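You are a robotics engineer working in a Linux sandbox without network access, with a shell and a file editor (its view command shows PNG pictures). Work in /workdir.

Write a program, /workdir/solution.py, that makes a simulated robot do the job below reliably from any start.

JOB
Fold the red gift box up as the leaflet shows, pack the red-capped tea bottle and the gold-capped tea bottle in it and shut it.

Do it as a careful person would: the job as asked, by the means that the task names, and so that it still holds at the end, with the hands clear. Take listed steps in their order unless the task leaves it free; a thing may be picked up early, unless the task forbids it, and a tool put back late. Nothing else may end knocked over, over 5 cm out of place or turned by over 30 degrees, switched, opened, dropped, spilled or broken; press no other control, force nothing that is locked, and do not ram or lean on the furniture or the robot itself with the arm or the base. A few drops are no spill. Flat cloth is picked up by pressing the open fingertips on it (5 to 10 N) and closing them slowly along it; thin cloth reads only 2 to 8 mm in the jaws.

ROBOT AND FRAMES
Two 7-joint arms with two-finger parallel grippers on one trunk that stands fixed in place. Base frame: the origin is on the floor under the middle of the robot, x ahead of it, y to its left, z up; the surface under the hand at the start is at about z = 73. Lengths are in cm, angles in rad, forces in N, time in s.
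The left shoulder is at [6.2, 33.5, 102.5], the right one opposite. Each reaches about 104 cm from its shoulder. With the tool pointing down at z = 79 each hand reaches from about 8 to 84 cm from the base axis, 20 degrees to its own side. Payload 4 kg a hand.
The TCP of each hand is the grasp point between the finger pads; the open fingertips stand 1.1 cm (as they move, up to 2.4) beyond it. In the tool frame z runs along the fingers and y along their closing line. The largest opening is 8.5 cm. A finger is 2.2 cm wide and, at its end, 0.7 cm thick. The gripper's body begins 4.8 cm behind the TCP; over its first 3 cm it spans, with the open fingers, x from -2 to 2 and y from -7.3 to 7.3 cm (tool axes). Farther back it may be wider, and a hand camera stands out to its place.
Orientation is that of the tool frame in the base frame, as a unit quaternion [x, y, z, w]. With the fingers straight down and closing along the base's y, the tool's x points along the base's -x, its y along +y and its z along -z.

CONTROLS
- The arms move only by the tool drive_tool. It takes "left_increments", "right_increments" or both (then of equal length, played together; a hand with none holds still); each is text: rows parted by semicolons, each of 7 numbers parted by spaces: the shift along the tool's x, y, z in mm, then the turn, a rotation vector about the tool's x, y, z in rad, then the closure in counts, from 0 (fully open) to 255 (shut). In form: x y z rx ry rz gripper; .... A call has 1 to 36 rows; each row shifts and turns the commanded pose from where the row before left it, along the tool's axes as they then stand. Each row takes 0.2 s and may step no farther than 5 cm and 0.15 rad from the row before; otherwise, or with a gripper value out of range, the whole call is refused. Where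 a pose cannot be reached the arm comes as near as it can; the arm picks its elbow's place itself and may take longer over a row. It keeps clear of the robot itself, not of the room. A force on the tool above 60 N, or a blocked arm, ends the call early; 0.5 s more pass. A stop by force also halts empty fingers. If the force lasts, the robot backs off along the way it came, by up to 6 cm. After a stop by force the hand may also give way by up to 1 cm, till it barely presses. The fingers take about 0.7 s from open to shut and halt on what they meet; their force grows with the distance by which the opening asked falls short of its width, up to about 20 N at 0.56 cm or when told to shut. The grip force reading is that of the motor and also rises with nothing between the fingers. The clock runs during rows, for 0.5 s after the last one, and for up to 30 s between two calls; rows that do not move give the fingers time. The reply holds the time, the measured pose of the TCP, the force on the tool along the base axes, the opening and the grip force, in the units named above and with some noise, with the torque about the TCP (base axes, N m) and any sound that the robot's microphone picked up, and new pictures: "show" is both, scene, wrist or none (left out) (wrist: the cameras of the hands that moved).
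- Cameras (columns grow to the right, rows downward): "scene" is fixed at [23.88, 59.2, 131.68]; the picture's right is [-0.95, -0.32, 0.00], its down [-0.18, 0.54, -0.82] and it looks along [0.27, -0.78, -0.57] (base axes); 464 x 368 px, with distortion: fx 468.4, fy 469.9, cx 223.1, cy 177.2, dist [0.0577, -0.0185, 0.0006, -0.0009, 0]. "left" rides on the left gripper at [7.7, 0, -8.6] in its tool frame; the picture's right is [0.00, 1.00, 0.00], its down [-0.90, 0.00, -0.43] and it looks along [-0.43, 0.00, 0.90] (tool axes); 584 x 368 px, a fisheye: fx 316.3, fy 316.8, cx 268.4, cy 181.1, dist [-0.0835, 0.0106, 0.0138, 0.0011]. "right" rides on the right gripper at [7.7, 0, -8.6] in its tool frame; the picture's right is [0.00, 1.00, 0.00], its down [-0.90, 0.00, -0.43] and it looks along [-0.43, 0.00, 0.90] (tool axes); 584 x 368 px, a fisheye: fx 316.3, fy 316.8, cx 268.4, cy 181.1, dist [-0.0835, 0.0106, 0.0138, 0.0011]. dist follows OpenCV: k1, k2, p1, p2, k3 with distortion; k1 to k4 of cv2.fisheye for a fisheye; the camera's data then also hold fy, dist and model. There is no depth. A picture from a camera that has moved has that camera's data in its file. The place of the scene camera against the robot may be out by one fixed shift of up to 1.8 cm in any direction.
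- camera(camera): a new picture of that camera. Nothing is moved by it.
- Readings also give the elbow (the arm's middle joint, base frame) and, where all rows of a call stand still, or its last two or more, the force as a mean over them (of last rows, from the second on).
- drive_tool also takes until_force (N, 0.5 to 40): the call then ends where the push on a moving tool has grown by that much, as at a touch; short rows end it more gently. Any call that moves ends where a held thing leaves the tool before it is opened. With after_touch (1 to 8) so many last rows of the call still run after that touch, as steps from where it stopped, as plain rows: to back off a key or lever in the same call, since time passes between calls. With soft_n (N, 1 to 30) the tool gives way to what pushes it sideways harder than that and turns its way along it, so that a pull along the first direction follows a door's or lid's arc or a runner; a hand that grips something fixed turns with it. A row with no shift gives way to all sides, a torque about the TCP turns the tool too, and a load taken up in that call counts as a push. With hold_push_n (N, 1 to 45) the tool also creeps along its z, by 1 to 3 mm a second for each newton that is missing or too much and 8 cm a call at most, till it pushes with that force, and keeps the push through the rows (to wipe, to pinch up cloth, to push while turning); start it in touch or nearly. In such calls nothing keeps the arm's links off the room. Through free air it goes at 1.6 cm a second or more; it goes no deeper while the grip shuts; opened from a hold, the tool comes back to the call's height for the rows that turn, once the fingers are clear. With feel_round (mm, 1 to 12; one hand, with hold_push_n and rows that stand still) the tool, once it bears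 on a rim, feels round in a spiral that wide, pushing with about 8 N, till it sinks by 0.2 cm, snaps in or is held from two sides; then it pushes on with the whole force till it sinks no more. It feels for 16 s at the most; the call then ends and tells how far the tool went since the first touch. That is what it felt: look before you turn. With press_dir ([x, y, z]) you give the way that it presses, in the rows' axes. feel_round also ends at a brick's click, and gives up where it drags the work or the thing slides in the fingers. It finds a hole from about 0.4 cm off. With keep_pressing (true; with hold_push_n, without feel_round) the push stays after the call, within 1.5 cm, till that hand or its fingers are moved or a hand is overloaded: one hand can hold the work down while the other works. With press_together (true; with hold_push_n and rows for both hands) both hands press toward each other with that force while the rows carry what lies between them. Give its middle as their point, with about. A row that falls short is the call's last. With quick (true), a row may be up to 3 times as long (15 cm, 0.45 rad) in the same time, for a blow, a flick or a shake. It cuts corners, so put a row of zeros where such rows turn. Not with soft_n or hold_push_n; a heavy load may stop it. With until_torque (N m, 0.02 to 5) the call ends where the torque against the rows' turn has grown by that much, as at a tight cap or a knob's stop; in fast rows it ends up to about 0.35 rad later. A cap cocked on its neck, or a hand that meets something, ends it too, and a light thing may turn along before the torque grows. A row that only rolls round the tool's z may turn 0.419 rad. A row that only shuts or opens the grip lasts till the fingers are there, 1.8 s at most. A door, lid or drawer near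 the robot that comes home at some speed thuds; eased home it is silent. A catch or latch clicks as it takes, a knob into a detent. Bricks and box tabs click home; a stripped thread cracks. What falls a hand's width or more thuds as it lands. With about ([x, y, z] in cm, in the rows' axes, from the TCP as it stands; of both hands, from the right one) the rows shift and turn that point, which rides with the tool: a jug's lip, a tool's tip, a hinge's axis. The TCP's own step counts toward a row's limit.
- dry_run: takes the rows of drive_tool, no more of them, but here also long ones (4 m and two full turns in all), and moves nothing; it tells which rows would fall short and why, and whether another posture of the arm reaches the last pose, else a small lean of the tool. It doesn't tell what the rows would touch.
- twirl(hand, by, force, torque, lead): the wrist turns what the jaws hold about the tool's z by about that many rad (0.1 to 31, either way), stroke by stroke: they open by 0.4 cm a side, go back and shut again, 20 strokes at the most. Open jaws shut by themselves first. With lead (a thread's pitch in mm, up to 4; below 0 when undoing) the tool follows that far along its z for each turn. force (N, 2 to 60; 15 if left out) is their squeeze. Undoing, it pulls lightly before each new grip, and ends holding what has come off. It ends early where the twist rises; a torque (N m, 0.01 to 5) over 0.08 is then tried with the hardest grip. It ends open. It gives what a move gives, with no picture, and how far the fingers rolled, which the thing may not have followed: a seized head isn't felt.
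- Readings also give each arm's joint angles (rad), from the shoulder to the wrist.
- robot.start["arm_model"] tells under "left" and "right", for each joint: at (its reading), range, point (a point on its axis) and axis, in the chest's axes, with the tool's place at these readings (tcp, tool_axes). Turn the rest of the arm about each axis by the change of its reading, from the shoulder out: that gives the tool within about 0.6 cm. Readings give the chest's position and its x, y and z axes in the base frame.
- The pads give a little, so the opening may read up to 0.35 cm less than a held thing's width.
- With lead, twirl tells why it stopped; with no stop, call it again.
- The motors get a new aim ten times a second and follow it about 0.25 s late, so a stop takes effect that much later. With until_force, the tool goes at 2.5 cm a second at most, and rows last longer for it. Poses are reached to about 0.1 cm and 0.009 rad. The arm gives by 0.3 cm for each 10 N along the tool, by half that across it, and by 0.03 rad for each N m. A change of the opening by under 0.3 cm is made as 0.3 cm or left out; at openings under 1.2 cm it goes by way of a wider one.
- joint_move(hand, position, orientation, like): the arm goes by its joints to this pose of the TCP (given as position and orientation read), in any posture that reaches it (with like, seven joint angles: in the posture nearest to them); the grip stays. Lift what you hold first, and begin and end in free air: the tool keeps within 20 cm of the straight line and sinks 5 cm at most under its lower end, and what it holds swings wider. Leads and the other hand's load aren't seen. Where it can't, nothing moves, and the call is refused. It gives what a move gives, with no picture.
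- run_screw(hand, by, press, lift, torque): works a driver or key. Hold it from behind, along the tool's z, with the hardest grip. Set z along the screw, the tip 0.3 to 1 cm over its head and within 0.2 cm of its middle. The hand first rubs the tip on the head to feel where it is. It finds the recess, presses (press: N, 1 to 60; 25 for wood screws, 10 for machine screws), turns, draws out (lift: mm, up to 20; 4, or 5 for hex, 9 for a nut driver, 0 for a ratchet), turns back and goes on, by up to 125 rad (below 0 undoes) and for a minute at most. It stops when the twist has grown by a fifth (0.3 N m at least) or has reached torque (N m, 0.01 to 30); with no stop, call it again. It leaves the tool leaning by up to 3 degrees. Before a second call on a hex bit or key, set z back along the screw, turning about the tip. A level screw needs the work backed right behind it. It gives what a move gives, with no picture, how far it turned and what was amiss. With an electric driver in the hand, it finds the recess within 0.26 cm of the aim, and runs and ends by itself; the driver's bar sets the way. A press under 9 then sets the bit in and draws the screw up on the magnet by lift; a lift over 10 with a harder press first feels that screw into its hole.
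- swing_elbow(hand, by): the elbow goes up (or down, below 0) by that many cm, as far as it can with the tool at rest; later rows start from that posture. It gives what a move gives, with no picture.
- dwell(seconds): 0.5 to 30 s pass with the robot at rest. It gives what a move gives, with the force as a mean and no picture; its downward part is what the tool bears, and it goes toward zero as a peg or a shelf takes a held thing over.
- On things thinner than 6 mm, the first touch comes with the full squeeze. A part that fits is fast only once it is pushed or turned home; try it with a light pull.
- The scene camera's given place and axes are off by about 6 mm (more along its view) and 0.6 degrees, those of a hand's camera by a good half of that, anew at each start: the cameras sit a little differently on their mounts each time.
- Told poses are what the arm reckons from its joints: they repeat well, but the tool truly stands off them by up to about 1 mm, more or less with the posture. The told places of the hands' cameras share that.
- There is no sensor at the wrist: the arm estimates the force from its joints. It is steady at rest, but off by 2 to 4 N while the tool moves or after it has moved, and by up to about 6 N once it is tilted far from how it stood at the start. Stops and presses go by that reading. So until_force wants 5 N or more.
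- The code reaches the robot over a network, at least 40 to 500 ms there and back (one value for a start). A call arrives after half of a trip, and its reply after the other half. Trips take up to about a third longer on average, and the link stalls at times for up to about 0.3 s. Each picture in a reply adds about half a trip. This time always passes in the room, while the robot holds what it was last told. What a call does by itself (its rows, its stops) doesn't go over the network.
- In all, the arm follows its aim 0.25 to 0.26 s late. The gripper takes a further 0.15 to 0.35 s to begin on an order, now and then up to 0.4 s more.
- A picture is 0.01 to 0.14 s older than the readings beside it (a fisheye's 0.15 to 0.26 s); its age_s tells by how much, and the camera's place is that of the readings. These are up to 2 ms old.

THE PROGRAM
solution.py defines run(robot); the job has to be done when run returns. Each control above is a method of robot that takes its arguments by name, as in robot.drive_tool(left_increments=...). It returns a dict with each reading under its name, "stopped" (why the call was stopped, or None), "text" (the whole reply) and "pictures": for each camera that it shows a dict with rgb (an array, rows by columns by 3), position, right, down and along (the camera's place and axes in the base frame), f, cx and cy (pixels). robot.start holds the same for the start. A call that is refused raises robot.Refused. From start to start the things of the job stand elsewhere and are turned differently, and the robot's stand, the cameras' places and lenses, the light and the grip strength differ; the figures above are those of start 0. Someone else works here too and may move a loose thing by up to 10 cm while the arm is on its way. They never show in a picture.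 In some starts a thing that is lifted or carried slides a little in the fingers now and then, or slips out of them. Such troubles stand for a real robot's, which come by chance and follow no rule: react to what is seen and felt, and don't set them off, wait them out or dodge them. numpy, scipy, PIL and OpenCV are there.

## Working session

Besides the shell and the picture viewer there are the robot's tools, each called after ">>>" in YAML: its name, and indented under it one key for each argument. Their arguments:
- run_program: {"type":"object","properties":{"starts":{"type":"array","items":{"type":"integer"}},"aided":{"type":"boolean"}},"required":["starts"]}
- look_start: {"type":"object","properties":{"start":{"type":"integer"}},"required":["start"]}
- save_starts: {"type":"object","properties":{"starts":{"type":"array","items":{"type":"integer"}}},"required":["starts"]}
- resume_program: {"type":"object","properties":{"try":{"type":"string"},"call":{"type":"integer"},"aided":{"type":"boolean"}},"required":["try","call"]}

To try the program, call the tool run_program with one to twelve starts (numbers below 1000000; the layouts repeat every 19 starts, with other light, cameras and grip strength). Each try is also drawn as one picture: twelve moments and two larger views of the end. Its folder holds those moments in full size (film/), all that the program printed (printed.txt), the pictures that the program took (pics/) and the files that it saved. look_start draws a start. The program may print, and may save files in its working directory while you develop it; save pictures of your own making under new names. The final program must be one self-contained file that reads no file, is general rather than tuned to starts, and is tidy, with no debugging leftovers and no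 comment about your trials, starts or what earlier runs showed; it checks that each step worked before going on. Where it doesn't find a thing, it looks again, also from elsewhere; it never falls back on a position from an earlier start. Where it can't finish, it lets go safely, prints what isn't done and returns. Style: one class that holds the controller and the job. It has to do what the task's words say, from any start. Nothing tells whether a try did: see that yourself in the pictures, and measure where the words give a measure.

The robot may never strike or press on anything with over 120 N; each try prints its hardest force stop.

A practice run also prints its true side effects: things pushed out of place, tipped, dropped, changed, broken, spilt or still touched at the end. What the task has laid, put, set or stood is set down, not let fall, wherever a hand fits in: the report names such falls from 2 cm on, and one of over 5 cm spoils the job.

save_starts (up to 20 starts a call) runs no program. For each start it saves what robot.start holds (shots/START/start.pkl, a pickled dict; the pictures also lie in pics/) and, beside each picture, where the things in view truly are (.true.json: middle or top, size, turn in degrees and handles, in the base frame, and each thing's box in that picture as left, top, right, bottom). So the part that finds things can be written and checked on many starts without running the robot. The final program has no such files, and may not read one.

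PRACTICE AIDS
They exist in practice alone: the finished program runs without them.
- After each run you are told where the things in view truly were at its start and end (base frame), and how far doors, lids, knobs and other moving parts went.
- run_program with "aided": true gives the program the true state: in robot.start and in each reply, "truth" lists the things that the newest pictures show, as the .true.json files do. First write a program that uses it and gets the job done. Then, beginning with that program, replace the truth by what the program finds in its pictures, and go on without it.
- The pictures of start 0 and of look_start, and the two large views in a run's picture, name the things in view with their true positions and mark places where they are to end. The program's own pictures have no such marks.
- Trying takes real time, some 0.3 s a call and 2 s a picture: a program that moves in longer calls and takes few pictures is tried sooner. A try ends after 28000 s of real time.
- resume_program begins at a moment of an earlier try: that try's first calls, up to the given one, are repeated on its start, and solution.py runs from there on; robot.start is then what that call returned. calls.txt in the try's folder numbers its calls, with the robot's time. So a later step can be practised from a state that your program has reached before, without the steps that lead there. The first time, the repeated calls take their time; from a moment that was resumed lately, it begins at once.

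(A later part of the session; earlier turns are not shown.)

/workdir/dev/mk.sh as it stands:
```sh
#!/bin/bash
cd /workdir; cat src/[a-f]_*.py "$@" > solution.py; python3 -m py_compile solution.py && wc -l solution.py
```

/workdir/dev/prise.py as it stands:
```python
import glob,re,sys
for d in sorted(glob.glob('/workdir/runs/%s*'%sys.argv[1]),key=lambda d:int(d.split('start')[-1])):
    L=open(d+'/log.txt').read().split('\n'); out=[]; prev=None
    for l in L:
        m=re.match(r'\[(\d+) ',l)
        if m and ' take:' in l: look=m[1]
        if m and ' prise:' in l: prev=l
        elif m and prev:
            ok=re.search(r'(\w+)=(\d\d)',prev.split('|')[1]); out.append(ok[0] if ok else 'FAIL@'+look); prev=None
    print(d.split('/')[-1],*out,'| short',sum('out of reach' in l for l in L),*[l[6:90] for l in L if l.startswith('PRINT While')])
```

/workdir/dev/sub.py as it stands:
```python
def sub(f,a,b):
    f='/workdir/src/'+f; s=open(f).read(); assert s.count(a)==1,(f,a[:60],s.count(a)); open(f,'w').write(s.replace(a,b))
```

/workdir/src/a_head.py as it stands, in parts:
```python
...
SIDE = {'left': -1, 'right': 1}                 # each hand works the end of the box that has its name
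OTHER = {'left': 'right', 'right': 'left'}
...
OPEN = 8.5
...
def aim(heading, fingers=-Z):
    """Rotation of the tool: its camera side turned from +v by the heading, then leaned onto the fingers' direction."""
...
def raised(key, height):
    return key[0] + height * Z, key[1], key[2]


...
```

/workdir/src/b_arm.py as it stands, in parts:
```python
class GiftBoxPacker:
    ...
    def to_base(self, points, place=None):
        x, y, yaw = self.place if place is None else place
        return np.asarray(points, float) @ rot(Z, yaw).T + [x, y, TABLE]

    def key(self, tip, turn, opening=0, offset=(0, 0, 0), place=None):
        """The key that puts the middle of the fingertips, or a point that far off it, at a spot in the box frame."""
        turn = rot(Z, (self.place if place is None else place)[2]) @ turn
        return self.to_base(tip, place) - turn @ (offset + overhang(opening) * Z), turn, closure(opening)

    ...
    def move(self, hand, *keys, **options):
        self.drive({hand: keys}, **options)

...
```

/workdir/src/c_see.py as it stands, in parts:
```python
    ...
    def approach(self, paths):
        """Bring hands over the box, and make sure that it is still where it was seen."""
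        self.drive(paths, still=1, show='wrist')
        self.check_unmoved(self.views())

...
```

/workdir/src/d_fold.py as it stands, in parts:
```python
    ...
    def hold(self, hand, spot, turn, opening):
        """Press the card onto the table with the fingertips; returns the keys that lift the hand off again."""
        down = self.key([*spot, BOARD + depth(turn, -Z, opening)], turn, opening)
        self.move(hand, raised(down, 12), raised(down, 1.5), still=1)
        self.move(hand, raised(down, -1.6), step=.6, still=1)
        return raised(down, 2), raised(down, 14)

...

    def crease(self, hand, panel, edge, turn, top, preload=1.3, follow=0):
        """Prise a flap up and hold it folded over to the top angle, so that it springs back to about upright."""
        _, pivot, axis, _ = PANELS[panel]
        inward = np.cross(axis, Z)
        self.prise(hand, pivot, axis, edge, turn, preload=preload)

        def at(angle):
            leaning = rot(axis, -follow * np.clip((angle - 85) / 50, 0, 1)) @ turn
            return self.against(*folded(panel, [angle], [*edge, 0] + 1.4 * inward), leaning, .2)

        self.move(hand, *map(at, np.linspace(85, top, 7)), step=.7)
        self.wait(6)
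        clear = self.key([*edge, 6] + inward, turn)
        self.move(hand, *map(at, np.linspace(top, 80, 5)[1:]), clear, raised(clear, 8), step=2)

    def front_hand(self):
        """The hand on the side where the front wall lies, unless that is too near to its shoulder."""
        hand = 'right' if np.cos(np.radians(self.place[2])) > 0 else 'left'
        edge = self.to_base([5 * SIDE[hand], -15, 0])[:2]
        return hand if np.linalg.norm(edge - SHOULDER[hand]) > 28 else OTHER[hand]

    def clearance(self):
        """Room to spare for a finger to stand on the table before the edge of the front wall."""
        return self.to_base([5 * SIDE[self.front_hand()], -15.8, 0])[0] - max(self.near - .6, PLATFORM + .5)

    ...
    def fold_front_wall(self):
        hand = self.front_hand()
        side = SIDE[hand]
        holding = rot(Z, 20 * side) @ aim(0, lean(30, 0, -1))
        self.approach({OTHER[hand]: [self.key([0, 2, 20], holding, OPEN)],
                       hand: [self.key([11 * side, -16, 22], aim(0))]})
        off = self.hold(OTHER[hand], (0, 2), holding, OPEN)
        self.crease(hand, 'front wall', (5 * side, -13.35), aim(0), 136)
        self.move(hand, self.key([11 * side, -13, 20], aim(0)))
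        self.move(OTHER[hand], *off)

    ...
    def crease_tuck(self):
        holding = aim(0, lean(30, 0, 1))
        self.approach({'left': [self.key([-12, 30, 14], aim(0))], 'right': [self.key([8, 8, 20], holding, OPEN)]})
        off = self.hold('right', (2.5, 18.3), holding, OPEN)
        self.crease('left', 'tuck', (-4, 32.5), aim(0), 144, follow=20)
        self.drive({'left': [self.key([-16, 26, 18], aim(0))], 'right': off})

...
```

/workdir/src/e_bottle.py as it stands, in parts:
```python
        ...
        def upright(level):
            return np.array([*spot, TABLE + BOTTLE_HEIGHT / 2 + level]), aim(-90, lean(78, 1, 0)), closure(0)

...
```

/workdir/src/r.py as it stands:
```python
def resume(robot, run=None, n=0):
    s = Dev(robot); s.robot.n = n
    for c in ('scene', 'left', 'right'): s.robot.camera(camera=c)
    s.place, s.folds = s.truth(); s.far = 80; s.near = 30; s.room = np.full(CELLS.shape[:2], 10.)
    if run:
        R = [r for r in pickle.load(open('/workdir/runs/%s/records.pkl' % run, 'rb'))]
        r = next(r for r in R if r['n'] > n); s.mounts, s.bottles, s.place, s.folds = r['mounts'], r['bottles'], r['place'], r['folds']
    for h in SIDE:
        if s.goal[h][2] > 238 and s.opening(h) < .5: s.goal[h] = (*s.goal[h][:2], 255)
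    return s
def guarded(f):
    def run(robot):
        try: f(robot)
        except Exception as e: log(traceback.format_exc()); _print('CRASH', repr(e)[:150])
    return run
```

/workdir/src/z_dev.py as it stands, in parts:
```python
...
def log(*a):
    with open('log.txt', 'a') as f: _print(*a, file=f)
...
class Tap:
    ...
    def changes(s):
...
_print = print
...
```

```bash
cd /workdir; cat src/c_see.py
```

```text
    # ------------------------------------------------------------------ pictures

    def views(self):
        """The newest pictures, with maps of what their pixels show; `card` is -1 off the card and 0 where unsure."""
        views = []
        for hand, picture in self.readings['pictures'].items():
            view = SimpleNamespace(hand=hand, lens=picture, position=np.array(picture['position'], float),
                                   axes=np.array([picture[axis] for axis in ('right', 'down', 'along')], float))
            red, green, blue = cv2.split(cv2.GaussianBlur(np.asarray(picture['rgb'], np.float32), (0, 0), .7) + 1)
            card = (np.maximum(green, blue) < .56 * red) & (red > 35)
            hidden = cv2.dilate((~card & (red < 66)).astype(np.uint8), np.ones((5, 5))) & ~card | self.fingertips(view)
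            view.known = 1. - hidden
            view.card, view.redness = view.known * (2. * card - 1), red - 1.35 * green
            view.small = cv2.resize(view.card, None, fx=.5, fy=.5, interpolation=cv2.INTER_AREA)
            middle = self.project(view, CELLS[60:110:2, 50:230:2])
            greener, bluer = (hue - np.median(sample(hue, middle)[sample(view.card, middle) < -.9])
                              for hue in (np.log(green / red), np.log(blue / green)))
            view.colours = {'red': 1. * card, 'tea': ramp(greener, .03, .12) * ramp(bluer, -.03, -.14),
                            'gold': ramp(bluer, -.25, -.4) * ramp(np.abs(greener + .08), .24, .16),
                            'table': 1. * (np.abs(greener) < .1) * (np.abs(bluer) < .12)}
            view.colours['other'] = (1 - view.colours['table']) * ~card
            views.append(view)
        return views

    def fingertips(self, view):
        """The mask of a camera's own fingertips, which are not black like the rest of the gripper."""
        (position, turn), opening = self.pose(view.hand), self.opening(view.hand)
        corners = grid([-1.3, 1.3], opening / 2 + np.array([-.2, 1.5]), overhang(opening) + np.array([-5, .2]))
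        return np.any([self.hull(view, position + corners * [1, side, 1] @ turn.T) for side in (-1, 1)], axis=0)

    def hull(self, view, points):
        """The mask that a convex thing with these corners covers."""
        corners = cv2.convexHull(self.project(view, points.reshape(-1, 3)).astype(np.int32))
        return cv2.fillConvexPoly(np.zeros(np.shape(view.lens['rgb'])[:2], np.uint8), corners, 1)

    def project(self, view, points, mounts=None):
        """The pixels at which a fisheye view shows points of the base frame."""
        mount, lens = (mounts or self.mounts)[view.hand], view.lens
        axes = cv2.Rodrigues(mount[3:])[0] @ view.axes
        x, y, z = np.moveaxis((points - view.position) @ axes.T + mount[:3], -1, 0)
        radius = np.hypot(x, y) + 1e-9
        angle = np.minimum(np.arctan2(radius, z), 1.4)
        scale = angle * np.polyval([*lens['dist'][::-1], 1], angle ** 2) / radius
        return np.stack([lens['cx'] + lens['f'] * scale * x, lens['cy'] + lens['fy'] * scale * y], axis=-1)

    # ------------------------------------------------------------------ finding the box

    def state(self, angles=()):
        """The box's place and hinge angles in one array, with some of the angles replaced."""
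        return np.array([*self.place, *{**self.folds, **dict(angles)}.values()], float)

    def model(self, state):
        return self.to_base(outlines(state[3:]), state[:3])

    def match(self, views, state):
        """How many more pixels of card than of other things the box's silhouette covers."""
        points = self.model(state)
        return sum(4 * view.small[silhouette(self.project(view, points) / 2 - .25, view.small.shape)].sum()
                   for view in views)

    def fit_place(self, views, state):
        return climb(lambda state: self.match(views, state), state, [3, 3, 8] + [0] * len(PANELS), 4)

    def fit_hinges(self, views, start, names):
        """Scan the named hinges, then adjust them together with the box's place; hidden ones keep their angles."""
        def score(state):
            return self.match(views, state) - 4 * np.abs(state - start)[3:].sum()

        steps = np.array([1, 1, 3] + [8 * (name in names) for name in PANELS])
        state = self.fit_place(views, start)[1]
        for move in np.diag(steps)[3:][steps[3:] > 0]:
            state = max((state + count * move for count in range(-11, 12)), key=score)
        return climb(score, state, steps, 3)

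    def find_edges(self, view, state, reach):
        """Which model points lie on the silhouette, their outward normals, and the card's edge along these."""
        pixels = self.project(view, self.model(state))
        along = np.vstack([np.roll(loop, -1, axis=0) - np.roll(loop, 1, axis=0) for loop in np.split(pixels, BREAKS)])
        normals = along[:, ::-1] * [1, -1] / (np.linalg.norm(along, axis=1, keepdims=True) + 1e-9)
        mask = silhouette(pixels, view.card.shape).astype(np.uint8)
        outward = sample(mask, pixels - 2 * normals) - sample(mask, pixels + 2 * normals)
        normals *= np.sign(outward)[:, None]
        lines = pixels[:, None] + np.linspace(-reach, reach, 21)[:, None] * normals[:, None]
        card, redness = sample(view.card, lines), sample(view.redness, lines)
        inner, outer = redness[:, :1], redness[:, -1:]
        shifts = 2.1 * reach * (ramp(redness, outer, np.maximum(inner, outer + 1)).mean(axis=1) - .5)
        found = (np.abs(outward) > .9) & (card[:, 0] > .9) & (card[:, -1] < -.9)
        return found, normals[found], (pixels + shifts[:, None] * normals)[found]

    def refine(self, views, state, calibrate=False):
        """Fit the silhouette to the card's edges and take that state over; can also correct the cameras' mounts."""
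        guess = np.concatenate([state, *self.mounts.values()])
        spread = np.concatenate([[2, 2, 5, 0], np.where(np.abs(state[4:]) > 10, 3., 0),
                                 np.tile(np.repeat([.35, .006], 3), 2) * calibrate])
        scales = np.diag(spread)[spread > 0]

        def unpack(change):
            state, *mounts = np.split(guess + change @ scales, [-12, -6])
            return state, dict(zip(SIDE, mounts))

        def errors(change, edges):
            state, mounts = unpack(change)
            points = self.model(state)
            return np.concatenate([change] + [
                ((self.project(view, points[found], mounts) - pixels) * normals).sum(axis=1) / .8
                for view, (found, normals, pixels) in zip(views, edges)])

        change = np.zeros(len(scales))
        for reach in (9, 6, 3.5, 3.5):
            edges = [self.find_edges(view, state, reach) for view in views]
            change = least_squares(errors, change, args=(edges,), loss='soft_l1', max_nfev=6).x
            state, self.mounts = unpack(change)
        self.place, self.folds = state[:3], dict(zip(PANELS, state[3:]))

    def agreement(self, views):
        """The share of the box's visible silhouette that lies along an edge of the card."""
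        points, on_edge, visible = self.model(self.state()), 0, 1
        for view in views:
            pixels = self.project(view, points)
            rim = distance_transform_edt(silhouette(pixels, view.card.shape))
            on_edge += self.find_edges(view, self.state(), 3.5)[0].sum()
            visible += ((sample(rim, pixels) < 1.5) & (sample(view.known, pixels) > .9)).sum()
        return on_edge / visible

    def locate(self, views, expected):
        """Find the box's place and angles, starting both from the angles expected and from those that it had."""
        starts = [self.state(expected), self.state()] if expected else [self.state()]
        self.refine(views, max((self.fit_hinges(views, start, expected) for start in starts), key=SCORE)[1])

    def search(self, views):
        """Find the box anywhere before the robot."""
        starts = grid([36, 52], [-12, 12], range(0, 360, 45)).reshape(-1, 3)
        self.refine(views, max((self.fit_place(views, np.array([*place, *self.folds.values()])) for place in starts),
                               key=SCORE)[1])

    def check_unmoved(self, views):
        score, state = self.fit_place(views, self.state())
        shift = np.linalg.norm(self.model(state) - self.model(self.state()), axis=1).mean()
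        if shift > .9 and score > 1.012 * self.match(views, self.state()):
            raise RuntimeError('the box has moved')

    # ------------------------------------------------------------------ finding the table and the bottles

    def map_table(self, views):
        """Find the table's near edge, the leaflet's stand, and how much room there is round each cell of the table."""
        pixels = [self.project(view, CELLS) for view in views]
        card = np.array([sample(view.card, seen) for view, seen in zip(views, pixels)])
        bare = np.array([sample(view.colours['table'] * view.known, seen) for view, seen in zip(views, pixels)])
        x, y = CELLS[:, 0, 0], CELLS[0, :, 1]
        share = bare.sum(axis=0) @ (np.abs(y) < 45) / ((card < -.5).sum(axis=0) @ (np.abs(y) < 45) + 50)
        self.near = x[np.argmax(share > .45)]
        free = cv2.medianBlur((np.maximum(bare, card).max(axis=0) > .5).astype(np.uint8), 5)
        self.far = x[np.argmax((x > self.near + 30) & (free[:, np.abs(y) < 25].mean(axis=1) < .7) | (x == x[-1]))]
        for bottle in self.bottles.values():
            free[np.linalg.norm(CELLS[..., :2] - bottle[:2], axis=-1) < 8] = 1
        self.room = .5 * distance_transform_edt(free)

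    def parking_spot(self, name):
        """A free spot for a bottle, to the side of where the box is worked on."""
        wanted = [63, 45 * np.sign(self.bottles[name][1])]
        cost = np.linalg.norm(CELLS[..., :2] - wanted, axis=-1) + 5 * np.maximum(6 - self.room, 0)
        return CELLS.reshape(-1, 3)[cost.argmin(), :2]

    def bottle_scores(self, name, views, poses):
        """How well the colours of cap, tea and body fit a bottle at each of the poses, from 0 to 1."""
        scores = 1.
        for colour, part, unseen in ((name, CAP, 0), ('tea', TEA, 0), ('other', BODY, .8)):
            points, normals = bottle_points(poses, part)
            hits, weights = 2 * unseen, 2
            for view in views:
                pixels, sight = self.project(view, points), view.position - points
                weight = ramp((sight * normals).sum(axis=-1) / np.linalg.norm(sight, axis=-1), .1, .7)
                weight *= sample(view.known, pixels)
                hits += (weight * sample(view.colours[colour], pixels)).sum(axis=1)
                weights += weight.sum(axis=1)
            scores *= hits / weights
        return scores

    def fit_bottle(self, name, views, centre, reach, lying):
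        """The best score and pose of a standing or lying bottle within reach of a centre."""
        for view in views:
            for other in self.bottles.keys() - {name}:
                view.colours['tea'] *= 1 - self.hull(view, bottle_points(self.bottles[other][None], TEA)[0])
        steps, headings = np.arange(-reach, reach + .1, 1.5 if lying else 1), range(0, 360 if lying else 1, 15)
        poses = grid(centre[0] + steps, centre[1] + steps, [90 * lying], headings).reshape(-1, 4)
        poses = poses[(poses[:, 0] > PLATFORM) & (poses[:, 0] < 90)]
        scores = np.concatenate([self.bottle_scores(name, views, part) for part in np.array_split(poses, 8)])
        fine = np.linspace(-1.2, 1.2, 17)
        poses = poses[scores.argmax()] + grid(fine, fine, [0], 8 * fine[::2] if lying else [0]).reshape(-1, 4)
        scores = self.bottle_scores(name, views, poses)
        return scores.max(), poses[scores >= .97 * scores.max()].mean(axis=0)

    def find_bottle(self, name, views, centre=(55, 0), reach=55):
        """Note the pose of a bottle, if it is seen within reach of a centre; tells whether it was."""
        score, pose = self.fit_bottle(name, views, centre, reach, lying=False)
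        if score < .35:
            score, pose = max((score, pose), self.fit_bottle(name, views, centre, reach, lying=True), key=SCORE)
        if score > .2:
            self.bottles[name] = pose
        return score > .2

    # ------------------------------------------------------------------ looking

    def take(self, keys):
        """Pictures from keys high over the table."""
        self.rise(keys)
        self.straighten(keys)
        self.drive({hand: [key] for hand, key in keys.items()}, still=1, show='wrist', exact=False)
        return self.views()

    def lookouts(self, ahead=6., turn=0, hands=SIDE):
        target = self.to_base([0, ahead, 3])
        eyes = {'left': target + [-8, 24, 40], 'right': target + [2, -24, 40]}
        return {hand: viewpoint(eyes[hand], target, turn * SIDE[hand] - 90) for hand in hands}

    def look(self, expected=(), hands=SIDE):
        """Locate the box; where its outline doesn't fit, search for it and look again, also from another side."""
        loops = np.split(outlines(self.state(expected)[3:]), BREAKS)
        ahead = max([6] + [loop[:, 1].mean() / 2 + 1 for name, loop in zip(PANELS, loops) if name in expected])
        folds = self.folds
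        for turn in (0, 0, 120):
            views = self.take(self.lookouts(ahead, turn, hands))
            self.locate(views, expected)
            if self.agreement(views) > .45:
                return views
            self.folds = folds
            self.search(views)
            self.folds = folds
        raise RuntimeError('the box is not found in the shape that it should have')

    def approach(self, paths):
        """Bring hands over the box, and make sure that it is still where it was seen."""
        self.drive(paths, still=1, show='wrist')
        self.check_unmoved(self.views())

    def watch(self, hand):
        """The same check, by the camera of a hand that waits."""
        self.readings = {**self.readings, 'pictures': self.robot.camera(camera=hand)['pictures']}
        self.check_unmoved(self.views())

    def seek_bottle(self, name):
        for keys in (side_viewpoints(52), self.lookouts(), side_viewpoints(62), side_viewpoints(38),
                     self.lookouts(turn=120)):
            if self.find_bottle(name, self.take(keys)):
                return
        raise RuntimeError(f'the {name}-capped bottle is not found')

    def survey(self):
        """Find the flat blank, correct the cameras by it, and find the bottles and the free room on the table."""
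        self.rise({hand: gripping(lifted(key, 33)) for hand, key in self.goal.items()})
        self.straighten(self.lookouts())
        for _ in range(3):
            pairs = [self.take(self.lookouts())]
            self.search(pairs[0])
            pairs += [self.look(), self.take(self.lookouts(turn=120)), self.take(side_viewpoints(52))]
            views = sum(pairs, [])
            self.refine(views, self.state(), calibrate=True)
            if min(map(self.agreement, pairs)) > .45:
                break
            self.mounts = {hand: np.zeros(6) for hand in SIDE}
        for name in ('gold', 'red'):
            if not self.find_bottle(name, views):
                self.seek_bottle(name)
        self.map_table(views)
```

```bash
cd /workdir; python3 dev/prise.py 071; python3 dev/prise.py 065; sed -n '/^\[54 /,/^\[100 /p' runs/071_start104/log.txt | cut -c1-150 | grep -v '^    V' | head -60; cat /tmp/r.py | head -30
```

```text
071_start7 FAIL@55 fwall=57 FAIL@115 tuck=63 | short 0
071_start104 FAIL@55 FAIL@80 fwall=58 FAIL@140 FAIL@164 tuck=61 | short 0
071_start593 fwall=59 tuck=62 | short 0
071_start713 fwall=59 tuck=61 | short 0
065_start513 fwall=58 tuck=63 Lwing=63 Rwing=68 Rin=39 Lin=39 | short 0
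065_start533 fwall=62 tuck=62 Lwing=67 Rwing=68 Rin=39 Lin=39 | short 0
065_start553 fwall=57 fwall=67 tuck=61 Lwing=63 Rwing=64 Rin=38 Lin=39 | short 4 While trying to fold the front wall up: a pose was out of reach.
065_start573 fwall=59 tuck=62 Lwing=63 Rwing=64 Rin=38 Lin=38 | short 0
065_start593 FAIL@47 fwall=59 tuck=61 Lwing=65 Rwing=63 Rin=38 Lin=38 | short 0
065_start613 fwall=59 tuck=62 Lwing=63 Rwing=64 Rin=38 Lin=37 | short 0
065_start633 fwall=59 tuck=61 Lwing=62 Rwing=67 Rin=39 Lin=39 | short 0
065_start653 fwall=57 tuck=62 Lwing=68 Rwing=68 Rin=37 Lin=39 | short 0
065_start673 fwall=60 tuck=61 Lwing=67 Rwing=66 Rin=36 Lin=38 | short 0 While trying to pack the red-capped bottle: stopped in row 4 (left hand): the held t
065_start693 fwall=58 tuck=63 Lwing=67 Rwing=68 Rin=38 Lin=38 | short 0
065_start713 FAIL@47 FAIL@65 FAIL@84 FAIL@103 fwall=59 tuck=61 Lwing=63 Rwing=68 Rin=40 Lin=39 | short 0
065_start733 fwall=58 tuck=60 Lwing=64 Rwing=64 Rin=39 Lin=39 | short 0
[54 118s] straighten:343 R(17.2 1.0 32.4) F(3 1 -0) | 
[55 119s] take:571 L(-18.3 -2.7 31.5) F(1 1 -0) R(17.3 1.0 32.4) F(3 1 -0) | 
[56 122s] approach:596 L(0.0 2.0 19.9) F(-1 -1 -2) R(11.0 -16.0 21.9) F(1 1 -1) | 
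[57 124s] hold:634 L(-0.1 2.0 2.3) F(2 -1 0) | 
[58 126s] hold:635 L(0.1 2.0 0.7) F(-5 -7 30) | 
[59 128s] prise:646 R(5.0 -15.8 1.0) F(-0 1 -2) | 
[60 131s] prise:647 R(5.1 -14.1 -0.1) F(2 -9 4) | @45.6,0.9,-84
[61 132s] prise:648 R(5.2 -14.0 0.3) F(2 -8 -1) | fwall=3
[62 134s] prise:649 R(5.0 -15.5 0.4) F(0 1 -1) | fwall=1
[63 136s] prise:650 R(5.1 -13.9 -0.1) F(3 -11 2) | 
[64 137s] prise:652 R(5.2 -13.8 0.3) F(2 -10 -2) | @45.8,0.9,-83 fwall=4
[65 138s] prise:652 R(5.1 -13.7 1.2) F(3 -8 -3) | fwall=11
[66 140s] prise:652 R(5.0 -12.7 2.5) F(3 1 -0) | fwall=0
[67 141s] prise:652 R(5.0 -12.4 3.3) F(1 1 -2) | 
[68 143s] prise:652 R(5.0 -11.9 4.2) F(1 1 -2) | 
[69 144s] prise:652 R(5.0 -11.2 4.9) F(2 2 -1) | 
[70 146s] prise:652 R(5.0 -10.4 5.6) F(1 2 -2) | 
[71 150s] crease:664 R(5.0 -3.4 4.4) F(2 -0 -2) | 
[72 156s] crease:665 | 
[73 159s] crease:667 R(5.0 -12.4 14.1) F(0 1 -2) | 
[74 160s] fold_front_wall:696 R(11.0 -13.1 20.1) F(0 1 -1) | 
[75 162s] fold_front_wall:697 L(0.0 2.0 9.0) F(1 -1 0) | 
   ! stopped in row 3 (left hand): the held thing left the tool; the commanded pose is now the measured one
[76 162s] fold_front_wall:697 L(-0.0 2.0 14.8) F(0 0 -0) | 
[77 166s] rise:336 L(-18.3 -2.8 31.6) F(0 0 -0) R(17.3 1.1 32.4) F(2 1 -1) | 
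[78 167s] straighten:343 L(-18.3 -2.8 31.6) F(0 0 -0) | 
[79 168s] straighten:343 R(17.2 1.1 32.5) F(2 1 -1) | 
[80 168s] take:571 L(-18.3 -2.8 31.6) F(0 0 -0) R(17.2 1.1 32.5) F(2 1 -1) | 
[81 172s] approach:596 L(-0.0 1.9 19.9) F(-0 -2 1) R(11.0 -16.0 22.0) F(2 2 -3) | 
[82 174s] hold:634 L(-0.0 2.0 2.3) F(-0 -1 -1) | 
[83 176s] hold:635 L(0.1 2.0 0.7) F(-5 -7 28) | 
[84 178s] prise:646 R(5.0 -15.7 1.0) F(1 1 -1) | 
[85 181s] prise:647 R(5.1 -14.0 -0.1) F(1 -7 2) | @46.1,0.9,-83
[86 182s] prise:648 R(5.1 -13.9 0.2) F(0 -5 -2) | @46.2,0.8,-82 fwall=2
[87 184s] prise:649 R(5.0 -15.4 0.4) F(2 2 -1) | 
[88 186s] prise:650 R(5.0 -13.7 -0.1) F(1 -10 2) | fwall=0
[89 187s] prise:652 R(5.1 -13.6 0.2) F(1 -9 -3) | @46.4,0.8,-82 fwall=3
[90 188s] prise:652 R(5.0 -13.0 1.4) F(0 1 -2) | fwall=-0
[91 190s] prise:652 R(5.0 -12.7 2.3) F(1 2 -2) | 
[92 192s] prise:652 R(5.0 -12.3 3.3) F(1 1 -2) | 
[93 193s] prise:652 R(5.0 -11.8 4.2) F(1 -1 -1) | 
[94 194s] prise:652 R(5.0 -11.1 4.9) F(0 -0 -1) | 
[95 196s] prise:652 R(5.0 -10.4 5.6) F(2 1 -2) | 
[96 200s] crease:664 R(5.0 -3.4 4.3) F(1 2 -2) | 
[97 206s] crease:665 | 
[98 209s] crease:667 R(5.0 -12.3 14.1) F(2 0 -1) | 
[99 210s] fold_front_wall:696 R(11.0 -13.0 20.1) F(1 0 -1) | 
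[100 212s] fold_front_wall:697 L(-0.1 2.0 9.0) F(1 -1 -2) | 
@guarded
def run(robot):
    s = resume(robot, '071_start104', 55)
    hand = s.front_hand(); side = SIDE[hand]; holding = rot(Z, 20 * side) @ aim(0, lean(30, 0, -1))
    s.approach({OTHER[hand]: [s.key([0, 2, 20], holding, OPEN)], hand: [s.key([11 * side, -16, 22], aim(0))]})
    s.hold(OTHER[hand], (0, 2), holding, OPEN)
    turn = aim(0); edge = (5 * side, -13.35); preload = 1.3
    _, pivot, axis, _ = PANELS['front wall']; inward = np.cross(axis, Z)
    def at(angle, push, height=0.):
        return s.key(swing(pivot, axis, angle, [*edge, 0])[0] + inward * (push - 1.1) + Z * height, turn)
    def go(what, *keys, **kw):
        s.move(hand, *keys, show='wrist', **kw)
        p, R = s.pose(hand); tip = p + R[:, 2] * overhang(0); B = rot(Z, s.place[2])
        log('   P', what, 'tip z %.2f' % (tip[2] - 73), 'wall', s.robot.true['front wall']['now'], B.T @ s.force(hand))
    s.move(hand, at(0, -1.3, 8), at(0, -1.3, 1), still=1)
    for top, wait in ((4, 0), (4, 15), (4, 15), (8, 15), (8, 15)):
        go('in', at(0, -1.2, .3), at(0, -1, -.15), at(0, preload, -.12), step=.5, still=2)
        go('up', at(top, preload), step=.15, still=wait)
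        go('down', at(0, preload - .2, .1), step=.15)
        go('out', at(0, -1, .1), step=.5)
    go('in', at(0, -1.2, .3), at(0, -1, -.15), at(0, preload, -.12), step=.5, still=2)
    go('arc', *[at(angle, preload) for angle in np.linspace(0, 55, 13)[1:]], step=.4, still=1)
```

```bash
cd /workdir; cp -r src /tmp/src_072; cat dev/sub.py; python3 - <<'E'
import sys; sys.path.insert(0,'dev')
from sub import sub
sub('d_fold.py','self.move(hand, raised(down, -1.6), step=.6, still=1)','self.move(hand, raised(down, -1.9), step=.6, still=1)')
sub('d_fold.py','''    def crease(self, hand, panel, edge, turn, top, preload=1.3, follow=0):
        """Prise a flap up and hold it folded over to the top angle, so that it springs back to about upright."""''','''    def crease(self, hand, panel, edge, turn, top, preload=1.3, follow=0, aside=0):
        """Prise a flap up and, aside of the other hand, hold it folded over so far that it springs back to upright."""''')
sub('d_fold.py','[*edge, 0] + 1.4 * inward), leaning, .2)','[*edge, 0] + 1.4 * inward + aside * X), leaning, .2)')
sub('d_fold.py','clear = self.key([*edge, 6] + inward, turn)','clear = self.key([*edge, 6] + inward + aside * X, turn)')
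sub('d_fold.py','''        self.approach({OTHER[hand]: [self.key([0, 2, 20], holding, OPEN)],
                       hand: [self.key([11 * side, -16, 22], aim(0))]})
        off = self.hold(OTHER[hand], (0, 2), holding, OPEN)
        self.crease(hand, 'front wall', (5 * side, -13.35), aim(0), 136)
        self.move(hand, self.key([11 * side, -13, 20], aim(0)))''','''        self.approach({OTHER[hand]: [self.key([2.5 * side, 2, 20], holding, OPEN)],
                       hand: [self.key([13 * side, -16, 22], aim(0))]})
        off = self.hold(OTHER[hand], (2.5 * side, 2), holding, OPEN)
        self.crease(hand, 'front wall', (3.5 * side, -13.35), aim(0), 136, aside=4 * side)
        self.move(hand, self.key([13 * side, -13, 20], aim(0)))''')
sub('d_fold.py','return self.to_base([5 * SIDE[self.front_hand()], -15.8, 0])','return self.to_base([3.5 * SIDE[self.front_hand()], -15.8, 0])')
sub('d_fold.py',"self.crease('left', 'tuck', (-4, 32.5), aim(0), 144, follow=20)","self.crease('left', 'tuck', (1, 32.5), aim(0), 144, follow=20, aside=-5)")
E
cat > /tmp/r.py <<'E'
class Enough(Exception): pass
class Cut(Dev):
    def crease_wing(s, hand): raise Enough
def run(robot):
    job = Cut(robot)
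    try: job.run()
    except Enough: pass
    except Exception as e: log(traceback.format_exc()); _print('CRASH', repr(e)[:150])
    log('END', job.robot.changes())
E
dev/mk.sh src/z_dev.py /tmp/r.py
```

```text
def sub(f,a,b):
    f='/workdir/src/'+f; s=open(f).read(); assert s.count(a)==1,(f,a[:60],s.count(a)); open(f,'w').write(s.replace(a,b))
1318 solution.py
```

>>> run_program:
  starts: [104,7,713,553]
  aided: true

```text
start 104: the program ran to its end; ended at 246 s after 113 calls; force stops 0; side effects: none; picture: runs/073_start104/film.png
truly, at the start (base frame, cm): red gift box middle [42.7, 0.8, 73.1], turned -85.0 degrees; red-capped tea bottle middle [49.4, 37.6, 80.3], turned -170.0 degrees; red gift box inside top [43.1, 0.8, 73.3], turned -85.0 degrees; gold-capped tea bottle middle [70.6, -25.3, 80.3], turned -93.0 degrees; red bottle cap middle [49.4, 37.6, 87.2], turned -170.0 degrees; yellow lane tag middle [50.5, -72.7, 75.7], turned -90.0 degrees; tag rack middle [50.5, -81.5, 73.9], turned -90.0 degrees; red gift box left inner wall middle [40.8, 21.0, 73.1], turned to 0.0 degrees (shut 90.0, open 0.0); red gift box left wall top middle [41.2, 17.4, 73.1], turned to 0.0 degrees (shut 90.0, open 0.0); red gift box left back ear middle [51.4, 14.0, 73.1], turned to 0.0 degrees (shut 90.0, open 0.0); red gift box left outer wall middle [41.5, 13.7, 73.1], turned to 0.0 degrees (shut 90.0, open 0.0); red gift box left lid wing middle [61.7, 13.7, 73.1], turned to 0.0 degrees (shut 90.0, open 0.0); red gift box left front ear middle [31.7, 12.1, 73.1], turned to -0.0 degrees (shut 90.0, open 0.0); red gift box back wall middle [52.8, 1.8, 73.1], turned to -0.0 degrees (shut 90.0, open 0.0); red gift box lid middle [62.6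, 2.7, 73.1], turned to -0.0 degrees (shut 90.0, open 0.0); red gift box front wall middle [32.8, -0.2, 73.1], turned to 0.0 degrees (shut 90.0, open 0.0)
truly, at the end (base frame, cm): red gift box middle [37.8, 5.8, 73.2], turned -89.0 degrees; red-capped tea bottle middle [62.8, 45.1, 80.3], turned -170.0 degrees; red gift box inside top [38.2, 5.8, 73.3], turned -89.0 degrees; gold-capped tea bottle middle [63.0, -44.4, 80.3], turned -95.0 degrees; red gift box left front ear middle [30.1, 18.0, 76.3], turned to 0.0 degrees (shut 90.0, open 0.0); red gift box left inner wall middle [37.4, 26.1, 73.2], turned to 0.0 degrees (shut 90.0, open 0.0); red gift box left wall top middle [37.5, 22.5, 73.2], turned to 0.0 degrees (shut 90.0, open 0.0); red gift box left outer wall middle [37.6, 18.8, 73.2], turned to -0.0 degrees (shut 90.0, open 0.0); red gift box left back ear middle [47.5, 18.3, 73.2], turned to 0.0 degrees (shut 90.0, open 0.0); red gift box right back ear middle [48.0, -6.3, 73.2], turned to 0.1 degrees (shut 90.0, open 0.0); red bottle cap middle [62.8, 45.1, 87.2], turned -170.0 degrees; red gift box right inner wall middle [38.2, -14.5, 73.2], turned to -0.0 degrees (shut 90.0, open 0.0); red gift box right wall top middle [38.1, -10.9, 73.2], turned to -0.0 degrees (shut 90.0, open 0.0); red gift box right outer wall middle [38.1, -7.2, 73.2], turned to 0.0 degrees (shut 90.0, open 0.0); red gift box right lid wing middle [58.1, -4.8, 73.2], turned to 0.2 degrees (shut 90.0, open 0.0); red gift box right front ear middle [30.6, -6.6, 76.3], turned to 0.0 degrees (shut 90.0, open 0.0)
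truly, parts that move: red gift box left inner wall turns from 90 (shut) to 0 (open) degrees: 0 at the start, 0 to 0 on the way, 0 at the end; red gift box left wall top turns from 90 (shut) to 0 (open) degrees: 0 at the start, 0 to 0 on the way, 0 at the end; red gift box left back ear turns from 90 (shut) to 0 (open) degrees: 0 at the start, 0 to 0 on the way, 0 at the end; red gift box left outer wall turns from 90 (shut) to 0 (open) degrees: 0 at the start, 0 to 0 on the way, -0 at the end; red gift box left lid wing turns from 90 (shut) to 0 (open) degrees: 0 at the start, 0 to 0 on the way, 0 at the end; red gift box left front ear turns from 90 (shut) to 0 (open) degrees: -0 at the start, -0 to -0 on the way, 0 at the end; red gift box back wall turns from 90 (shut) to 0 (open) degrees: -0 at the start, -0 to -0 on the way, -0 at the end; red gift box lid turns from 90 (shut) to 0 (open) degrees: -0 at the start, -0 to -0 on the way, 0 at the end

start 7: the program ran to its end; ended at 252 s after 113 calls; force stops 0; side effects: none; picture: runs/073_start7/film.png
truly, at the start (base frame, cm): red gift box middle [44.2, 6.6, 73.1], turned -89.0 degrees; red-capped tea bottle middle [60.7, 25.6, 80.3], turned 123.0 degrees; red gift box inside top [44.6, 6.7, 73.3], turned -89.0 degrees; gold-capped tea bottle middle [71.3, -30.5, 80.3], turned 16.0 degrees; red bottle cap middle [60.7, 25.6, 87.2], turned 123.0 degrees; gold bottle cap middle [71.3, -30.5, 87.2], turned 16.0 degrees; red gift box right inner wall middle [44.7, -13.7, 73.1], turned to 0.0 degrees (shut 90.0, open 0.0); red gift box right wall top middle [44.7, -10.0, 73.1], turned to 0.0 degrees (shut 90.0, open 0.0); red gift box right back ear middle [54.5, -5.4, 73.1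], turned to 0.0 degrees (shut 90.0, open 0.0); red gift box right outer wall middle [44.6, -6.3, 73.1], turned to 0.0 degrees (shut 90.0, open 0.0); red gift box right lid wing middle [64.6, -3.9, 73.1], turned to 0.0 degrees (shut 90.0, open 0.0); red gift box left inner wall middle [43.8, 27.0, 73.1], turned to 0.0 degrees (shut 90.0, open 0.0); red gift box left wall top middle [43.8, 23.3, 73.1], turned to 0.0 degrees (shut 90.0, open 0.0); red gift box right front ear middle [34.6, -5.9, 73.1], turned to -0.0 degrees (shut 90.0, open 0.0); red gift box left outer wall middle [43.9, 19.6, 73.1], turned to 0.0 degrees (shut 90.0, open 0.0); red gift box left back ear middle [53.9, 19.2, 73.1], turned to 0.0 degrees (shut 90.0, open 0.0)
truly, at the end (base frame, cm): red gift box middle [37.9, 5.8, 73.2], turned -89.0 degrees; red-capped tea bottle middle [62.9, 45.0, 80.3], turned 123.0 degrees; red gift box inside top [38.3, 5.8, 73.3], turned -89.0 degrees; gold-capped tea bottle middle [62.9, -39.0, 80.3], turned 16.0 degrees; red gift box left front ear middle [30.2, 17.9, 76.3], turned to 0.0 degrees (shut 90.0, open 0.0); red gift box left inner wall middle [37.5, 26.1, 73.2], turned to 0.0 degrees (shut 90.0, open 0.0); red gift box left wall top middle [37.6, 22.5, 73.2], turned to -0.0 degrees (shut 90.0, open 0.0); red gift box left outer wall middle [37.6, 18.8, 73.2], turned to -0.0 degrees (shut 90.0, open 0.0); red gift box left back ear middle [47.6, 18.3, 73.2], turned to 0.0 degrees (shut 90.0, open 0.0); red gift box right back ear middle [48.0, -6.4, 73.2], turned to 0.2 degrees (shut 90.0, open 0.0); red bottle cap middle [62.9, 45.0, 87.2], turned 123.0 degrees; gold bottle cap middle [62.9, -39.0, 87.2], turned 16.0 degrees; red gift box right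 inner wall middle [38.2, -14.5, 73.2], turned to -0.0 degrees (shut 90.0, open 0.0); red gift box right wall top middle [38.2, -10.9, 73.2], turned to -0.0 degrees (shut 90.0, open 0.0); red gift box right outer wall middle [38.1, -7.2, 73.2], turned to 0.1 degrees (shut 90.0, open 0.0); red gift box right lid wing middle [58.1, -4.9, 73.2], turned to 0.2 degrees (shut 90.0, open 0.0)
truly, parts that move: red gift box right inner wall turns from 90 (shut) to 0 (open) degrees: 0 at the start, 0 to 0 on the way, -0 at the end; red gift box right wall top turns from 90 (shut) to 0 (open) degrees: 0 at the start, 0 to 0 on the way, -0 at the end; red gift box right back ear turns from 90 (shut) to 0 (open) degrees: 0 at the start, 0 to 0.2 on the way, 0.2 at the end; red gift box right outer wall turns from 90 (shut) to 0 (open) degrees: 0 at the start, 0 to 0.2 on the way, 0.1 at the end; red gift box right lid wing turns from 90 (shut) to 0 (open) degrees: 0 at the start, 0 to 0.2 on the way, 0.2 at the end; red gift box left inner wall turns from 90 (shut) to 0 (open) degrees: 0 at the start, 0 to 0 on the way, 0 at the end; red gift box left wall top turns from 90 (shut) to 0 (open) degrees: 0 at the start, 0 to 0 on the way, -0 at the end; red gift box right front ear turns from 90 (shut) to 0 (open) degrees: -0 at the start, -0 to -0 on the way, 0 at the end

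start 713: the program ran to its end; ended at 259 s after 105 calls; force stops 0; side effects: none; picture: runs/073_start713/film.png
truly, at the start (base frame, cm): red gift box middle [50.4, 1.8, 73.1], turned -124.0 degrees; red-capped tea bottle middle [41.2, 30.9, 80.3], turned 153.0 degrees; red gift box inside top [50.7, 1.5, 73.3], turned -124.0 degrees; gold-capped tea bottle middle [62.4, -30.9, 80.3], turned 143.0 degrees; red bottle cap middle [41.2, 30.9, 87.2], turned 153.0 degrees; red gift box left inner wall middle [61.6, 18.7, 73.1], turned to 0.0 degrees (shut 90.0, open 0.0); red gift box left front ear middle [48.9, 17.5, 73.1], turned to -0.0 degrees (shut 90.0, open 0.0); red gift box left wall top middle [59.6, 15.7, 73.1], turned to 0.0 degrees (shut 90.0, open 0.0); red gift box left outer wall middle [57.6, 12.6, 73.1], turned to 0.0 degrees (shut 90.0, open 0.0); red gift box left back ear middle [65.5, 6.6, 73.1], turned to 0.0 degrees (shut 90.0, open 0.0); red gift box front wall middle [42.0, 7.3, 73.1], turned to 0.0 degrees (shut 90.0, open 0.0); ice tube middle [56.0, 61.5, 76.3], turned -90.0 degrees; red tasting sign middle [47.0, 62.0, 77.4], turned -90.0 degrees; ice tube cap middle [64.5, 61.5, 73.8], turned -90.0 degrees; tap button middle [41.5, 63.7, 74.8], turned -90.0 degrees; red gift box back wall middle [58.8, -3.8, 73.1], turned to -0.0 degrees (shut 90.0, open 0.0)
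truly, at the end (base frame, cm): red gift box middle [37.8, 5.6, 73.2], turned -88.0 degrees; red-capped tea bottle middle [62.9, 45.1, 80.3], turned 153.0 degrees; red gift box inside top [38.2, 5.6, 73.3], turned -88.0 degrees; gold-capped tea bottle middle [62.9, -44.0, 80.3], turned 146.0 degrees; red gift box left front ear middle [30.0, 17.7, 76.3], turned to 0.0 degrees (shut 90.0, open 0.0); red gift box left inner wall middle [37.2, 25.9, 73.2], turned to -0.0 degrees (shut 90.0, open 0.0); red gift box left wall top middle [37.3, 22.3, 73.2], turned to 0.0 degrees (shut 90.0, open 0.0); red gift box left outer wall middle [37.4, 18.6, 73.2], turned to 0.0 degrees (shut 90.0, open 0.0); red gift box left back ear middle [47.4, 18.2, 73.2], turned to 0.1 degrees (shut 90.0, open 0.0); red gift box right back ear middle [48.0, -6.4, 73.2], turned to 0.1 degrees (shut 90.0, open 0.0); red bottle cap middle [62.9, 45.1, 87.2], turned 153.0 degrees; red gift box right inner wall middle [38.3, -14.7, 73.2], turned to -0.0 degrees (shut 90.0, open 0.0); red gift box right wall top middle [38.2, -11.1, 73.2], turned to -0.0 degrees (shut 90.0, open 0.0); red gift box right outer wall middle [38.1, -7.4, 73.2], turned to 0.0 degrees (shut 90.0, open 0.0); red gift box right lid wing middle [58.1, -4.9, 73.2], turned to 0.2 degrees (shut 90.0, open 0.0); red gift box right front ear middle [30.7, -6.9, 76.3], turned to 0.0 degrees (shut 90.0, open 0.0)
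truly, parts that move: red gift box left inner wall turns from 90 (shut) to 0 (open) degrees: 0 at the start, 0 to 0 on the way, -0 at the end; red gift box left front ear turns from 90 (shut) to 0 (open) degrees: -0 at the start, -0 to -0 on the way, 0 at the end; red gift box left wall top turns from 90 (shut) to 0 (open) degrees: 0 at the start, 0 to 0 on the way, 0 at the end; red gift box left outer wall turns from 90 (shut) to 0 (open) degrees: 0 at the start, 0 to 0 on the way, 0 at the end; red gift box left back ear turns from 90 (shut) to 0 (open) degrees: 0 at the start, 0 to 0.1 on the way, 0.1 at the end; red gift box front wall turns from 90 (shut) to 0 (open) degrees: 0 at the start, 0 to 132.5 on the way, 77.3 at the end; red gift box back wall turns from 90 (shut) to 0 (open) degrees: -0 at the start, -0.4 to 0.1 on the way, -0.3 at the end; red gift box right front ear turns from 90 (shut) to 0 (open) degrees: -0 at the start, -0 to -0 on the way, 0 at the end

start 553: the program ran to its end; ended at 245 s after 109 calls; force stops 0; side effects: none; picture: runs/073_start553/film.png
truly, at the start (base frame, cm): red gift box middle [46.3, 5.4, 73.1], turned -88.0 degrees; red-capped tea bottle middle [64.8, 30.3, 80.3], turned 122.0 degrees; red gift box inside top [46.7, 5.4, 73.3], turned -88.0 degrees; gold-capped tea bottle middle [43.6, -25.8, 80.3], turned -37.0 degrees; gold bottle cap middle [43.6, -25.8, 87.2], turned -37.0 degrees; red bottle cap middle [64.8, 30.3, 87.2], turned 122.0 degrees; red gift box right inner wall middle [46.9, -14.9, 73.1], turned to 0.0 degrees (shut 90.0, open 0.0); red gift box right wall top middle [46.8, -11.2, 73.1], turned to 0.0 degrees (shut 90.0, open 0.0); red gift box right outer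 wall middle [46.6, -7.6, 73.1], turned to 0.0 degrees (shut 90.0, open 0.0); red gift box right back ear middle [56.5, -6.6, 73.1], turned to 0.0 degrees (shut 90.0, open 0.0); red gift box left wall top middle [45.8, 22.1, 73.1], turned to 0.0 degrees (shut 90.0, open 0.0); red gift box left outer wall middle [45.9, 18.4, 73.1], turned to 0.0 degrees (shut 90.0, open 0.0); red gift box left inner wall middle [45.7, 25.7, 73.1], turned to 0.0 degrees (shut 90.0, open 0.0); red gift box left back ear middle [55.8, 18.0, 73.1], turned to 0.0 degrees (shut 90.0, open 0.0); red gift box right front ear middle [36.7, -7.2, 73.1], turned to -0.0 degrees (shut 90.0, open 0.0); red gift box right lid wing middle [66.7, -5.0, 73.1], turned to 0.0 degrees (shut 90.0, open 0.0)
truly, at the end (base frame, cm): red gift box middle [37.7, 5.6, 73.2], turned -89.0 degrees; red-capped tea bottle middle [62.9, 45.2, 80.3], turned 121.0 degrees; red gift box inside top [38.1, 5.6, 73.3], turned -89.0 degrees; gold-capped tea bottle middle [63.0, -39.7, 80.3], turned -36.0 degrees; red gift box left front ear middle [29.9, 17.7, 76.3], turned to 0.0 degrees (shut 90.0, open 0.0); red gift box left inner wall middle [37.2, 25.9, 73.2], turned to -0.0 degrees (shut 90.0, open 0.0); red gift box left wall top middle [37.3, 22.2, 73.2], turned to -0.0 degrees (shut 90.0, open 0.0); red gift box left outer wall middle [37.4, 18.6, 73.2], turned to 0.0 degrees (shut 90.0, open 0.0); red gift box left back ear middle [47.3, 18.1, 73.2], turned to 0.0 degrees (shut 90.0, open 0.0); red gift box right back ear middle [47.9, -6.5, 73.2], turned to 0.1 degrees (shut 90.0, open 0.0); red bottle cap middle [62.9, 45.2, 87.2], turned 121.0 degrees; red gift box right inner wall middle [38.2, -14.7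, 73.2], turned to -0.0 degrees (shut 90.0, open 0.0); red gift box right wall top middle [38.1, -11.1, 73.2], turned to -0.0 degrees (shut 90.0, open 0.0); red gift box right outer wall middle [38.0, -7.4, 73.2], turned to 0.0 degrees (shut 90.0, open 0.0); gold bottle cap middle [63.0, -39.7, 87.2], turned -36.0 degrees; red gift box right lid wing middle [58.1, -4.9, 73.2], turned to 0.2 degrees (shut 90.0, open 0.0)
truly, parts that move: red gift box right inner wall turns from 90 (shut) to 0 (open) degrees: 0 at the start, 0 to 0 on the way, -0 at the end; red gift box right wall top turns from 90 (shut) to 0 (open) degrees: 0 at the start, 0 to 0 on the way, -0 at the end; red gift box right outer wall turns from 90 (shut) to 0 (open) degrees: 0 at the start, 0 to 0 on the way, 0 at the end; red gift box right back ear turns from 90 (shut) to 0 (open) degrees: 0 at the start, 0 to 0.1 on the way, 0.1 at the end; red gift box left wall top turns from 90 (shut) to 0 (open) degrees: 0 at the start, 0 to 0 on the way, -0 at the end; red gift box left outer wall turns from 90 (shut) to 0 (open) degrees: 0 at the start, 0 to 0 on the way, 0 at the end; red gift box left inner wall turns from 90 (shut) to 0 (open) degrees: 0 at the start, 0 to 0 on the way, -0 at the end; red gift box left back ear turns from 90 (shut) to 0 (open) degrees: 0 at the start, 0 to 0 on the way, 0 at the end
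```

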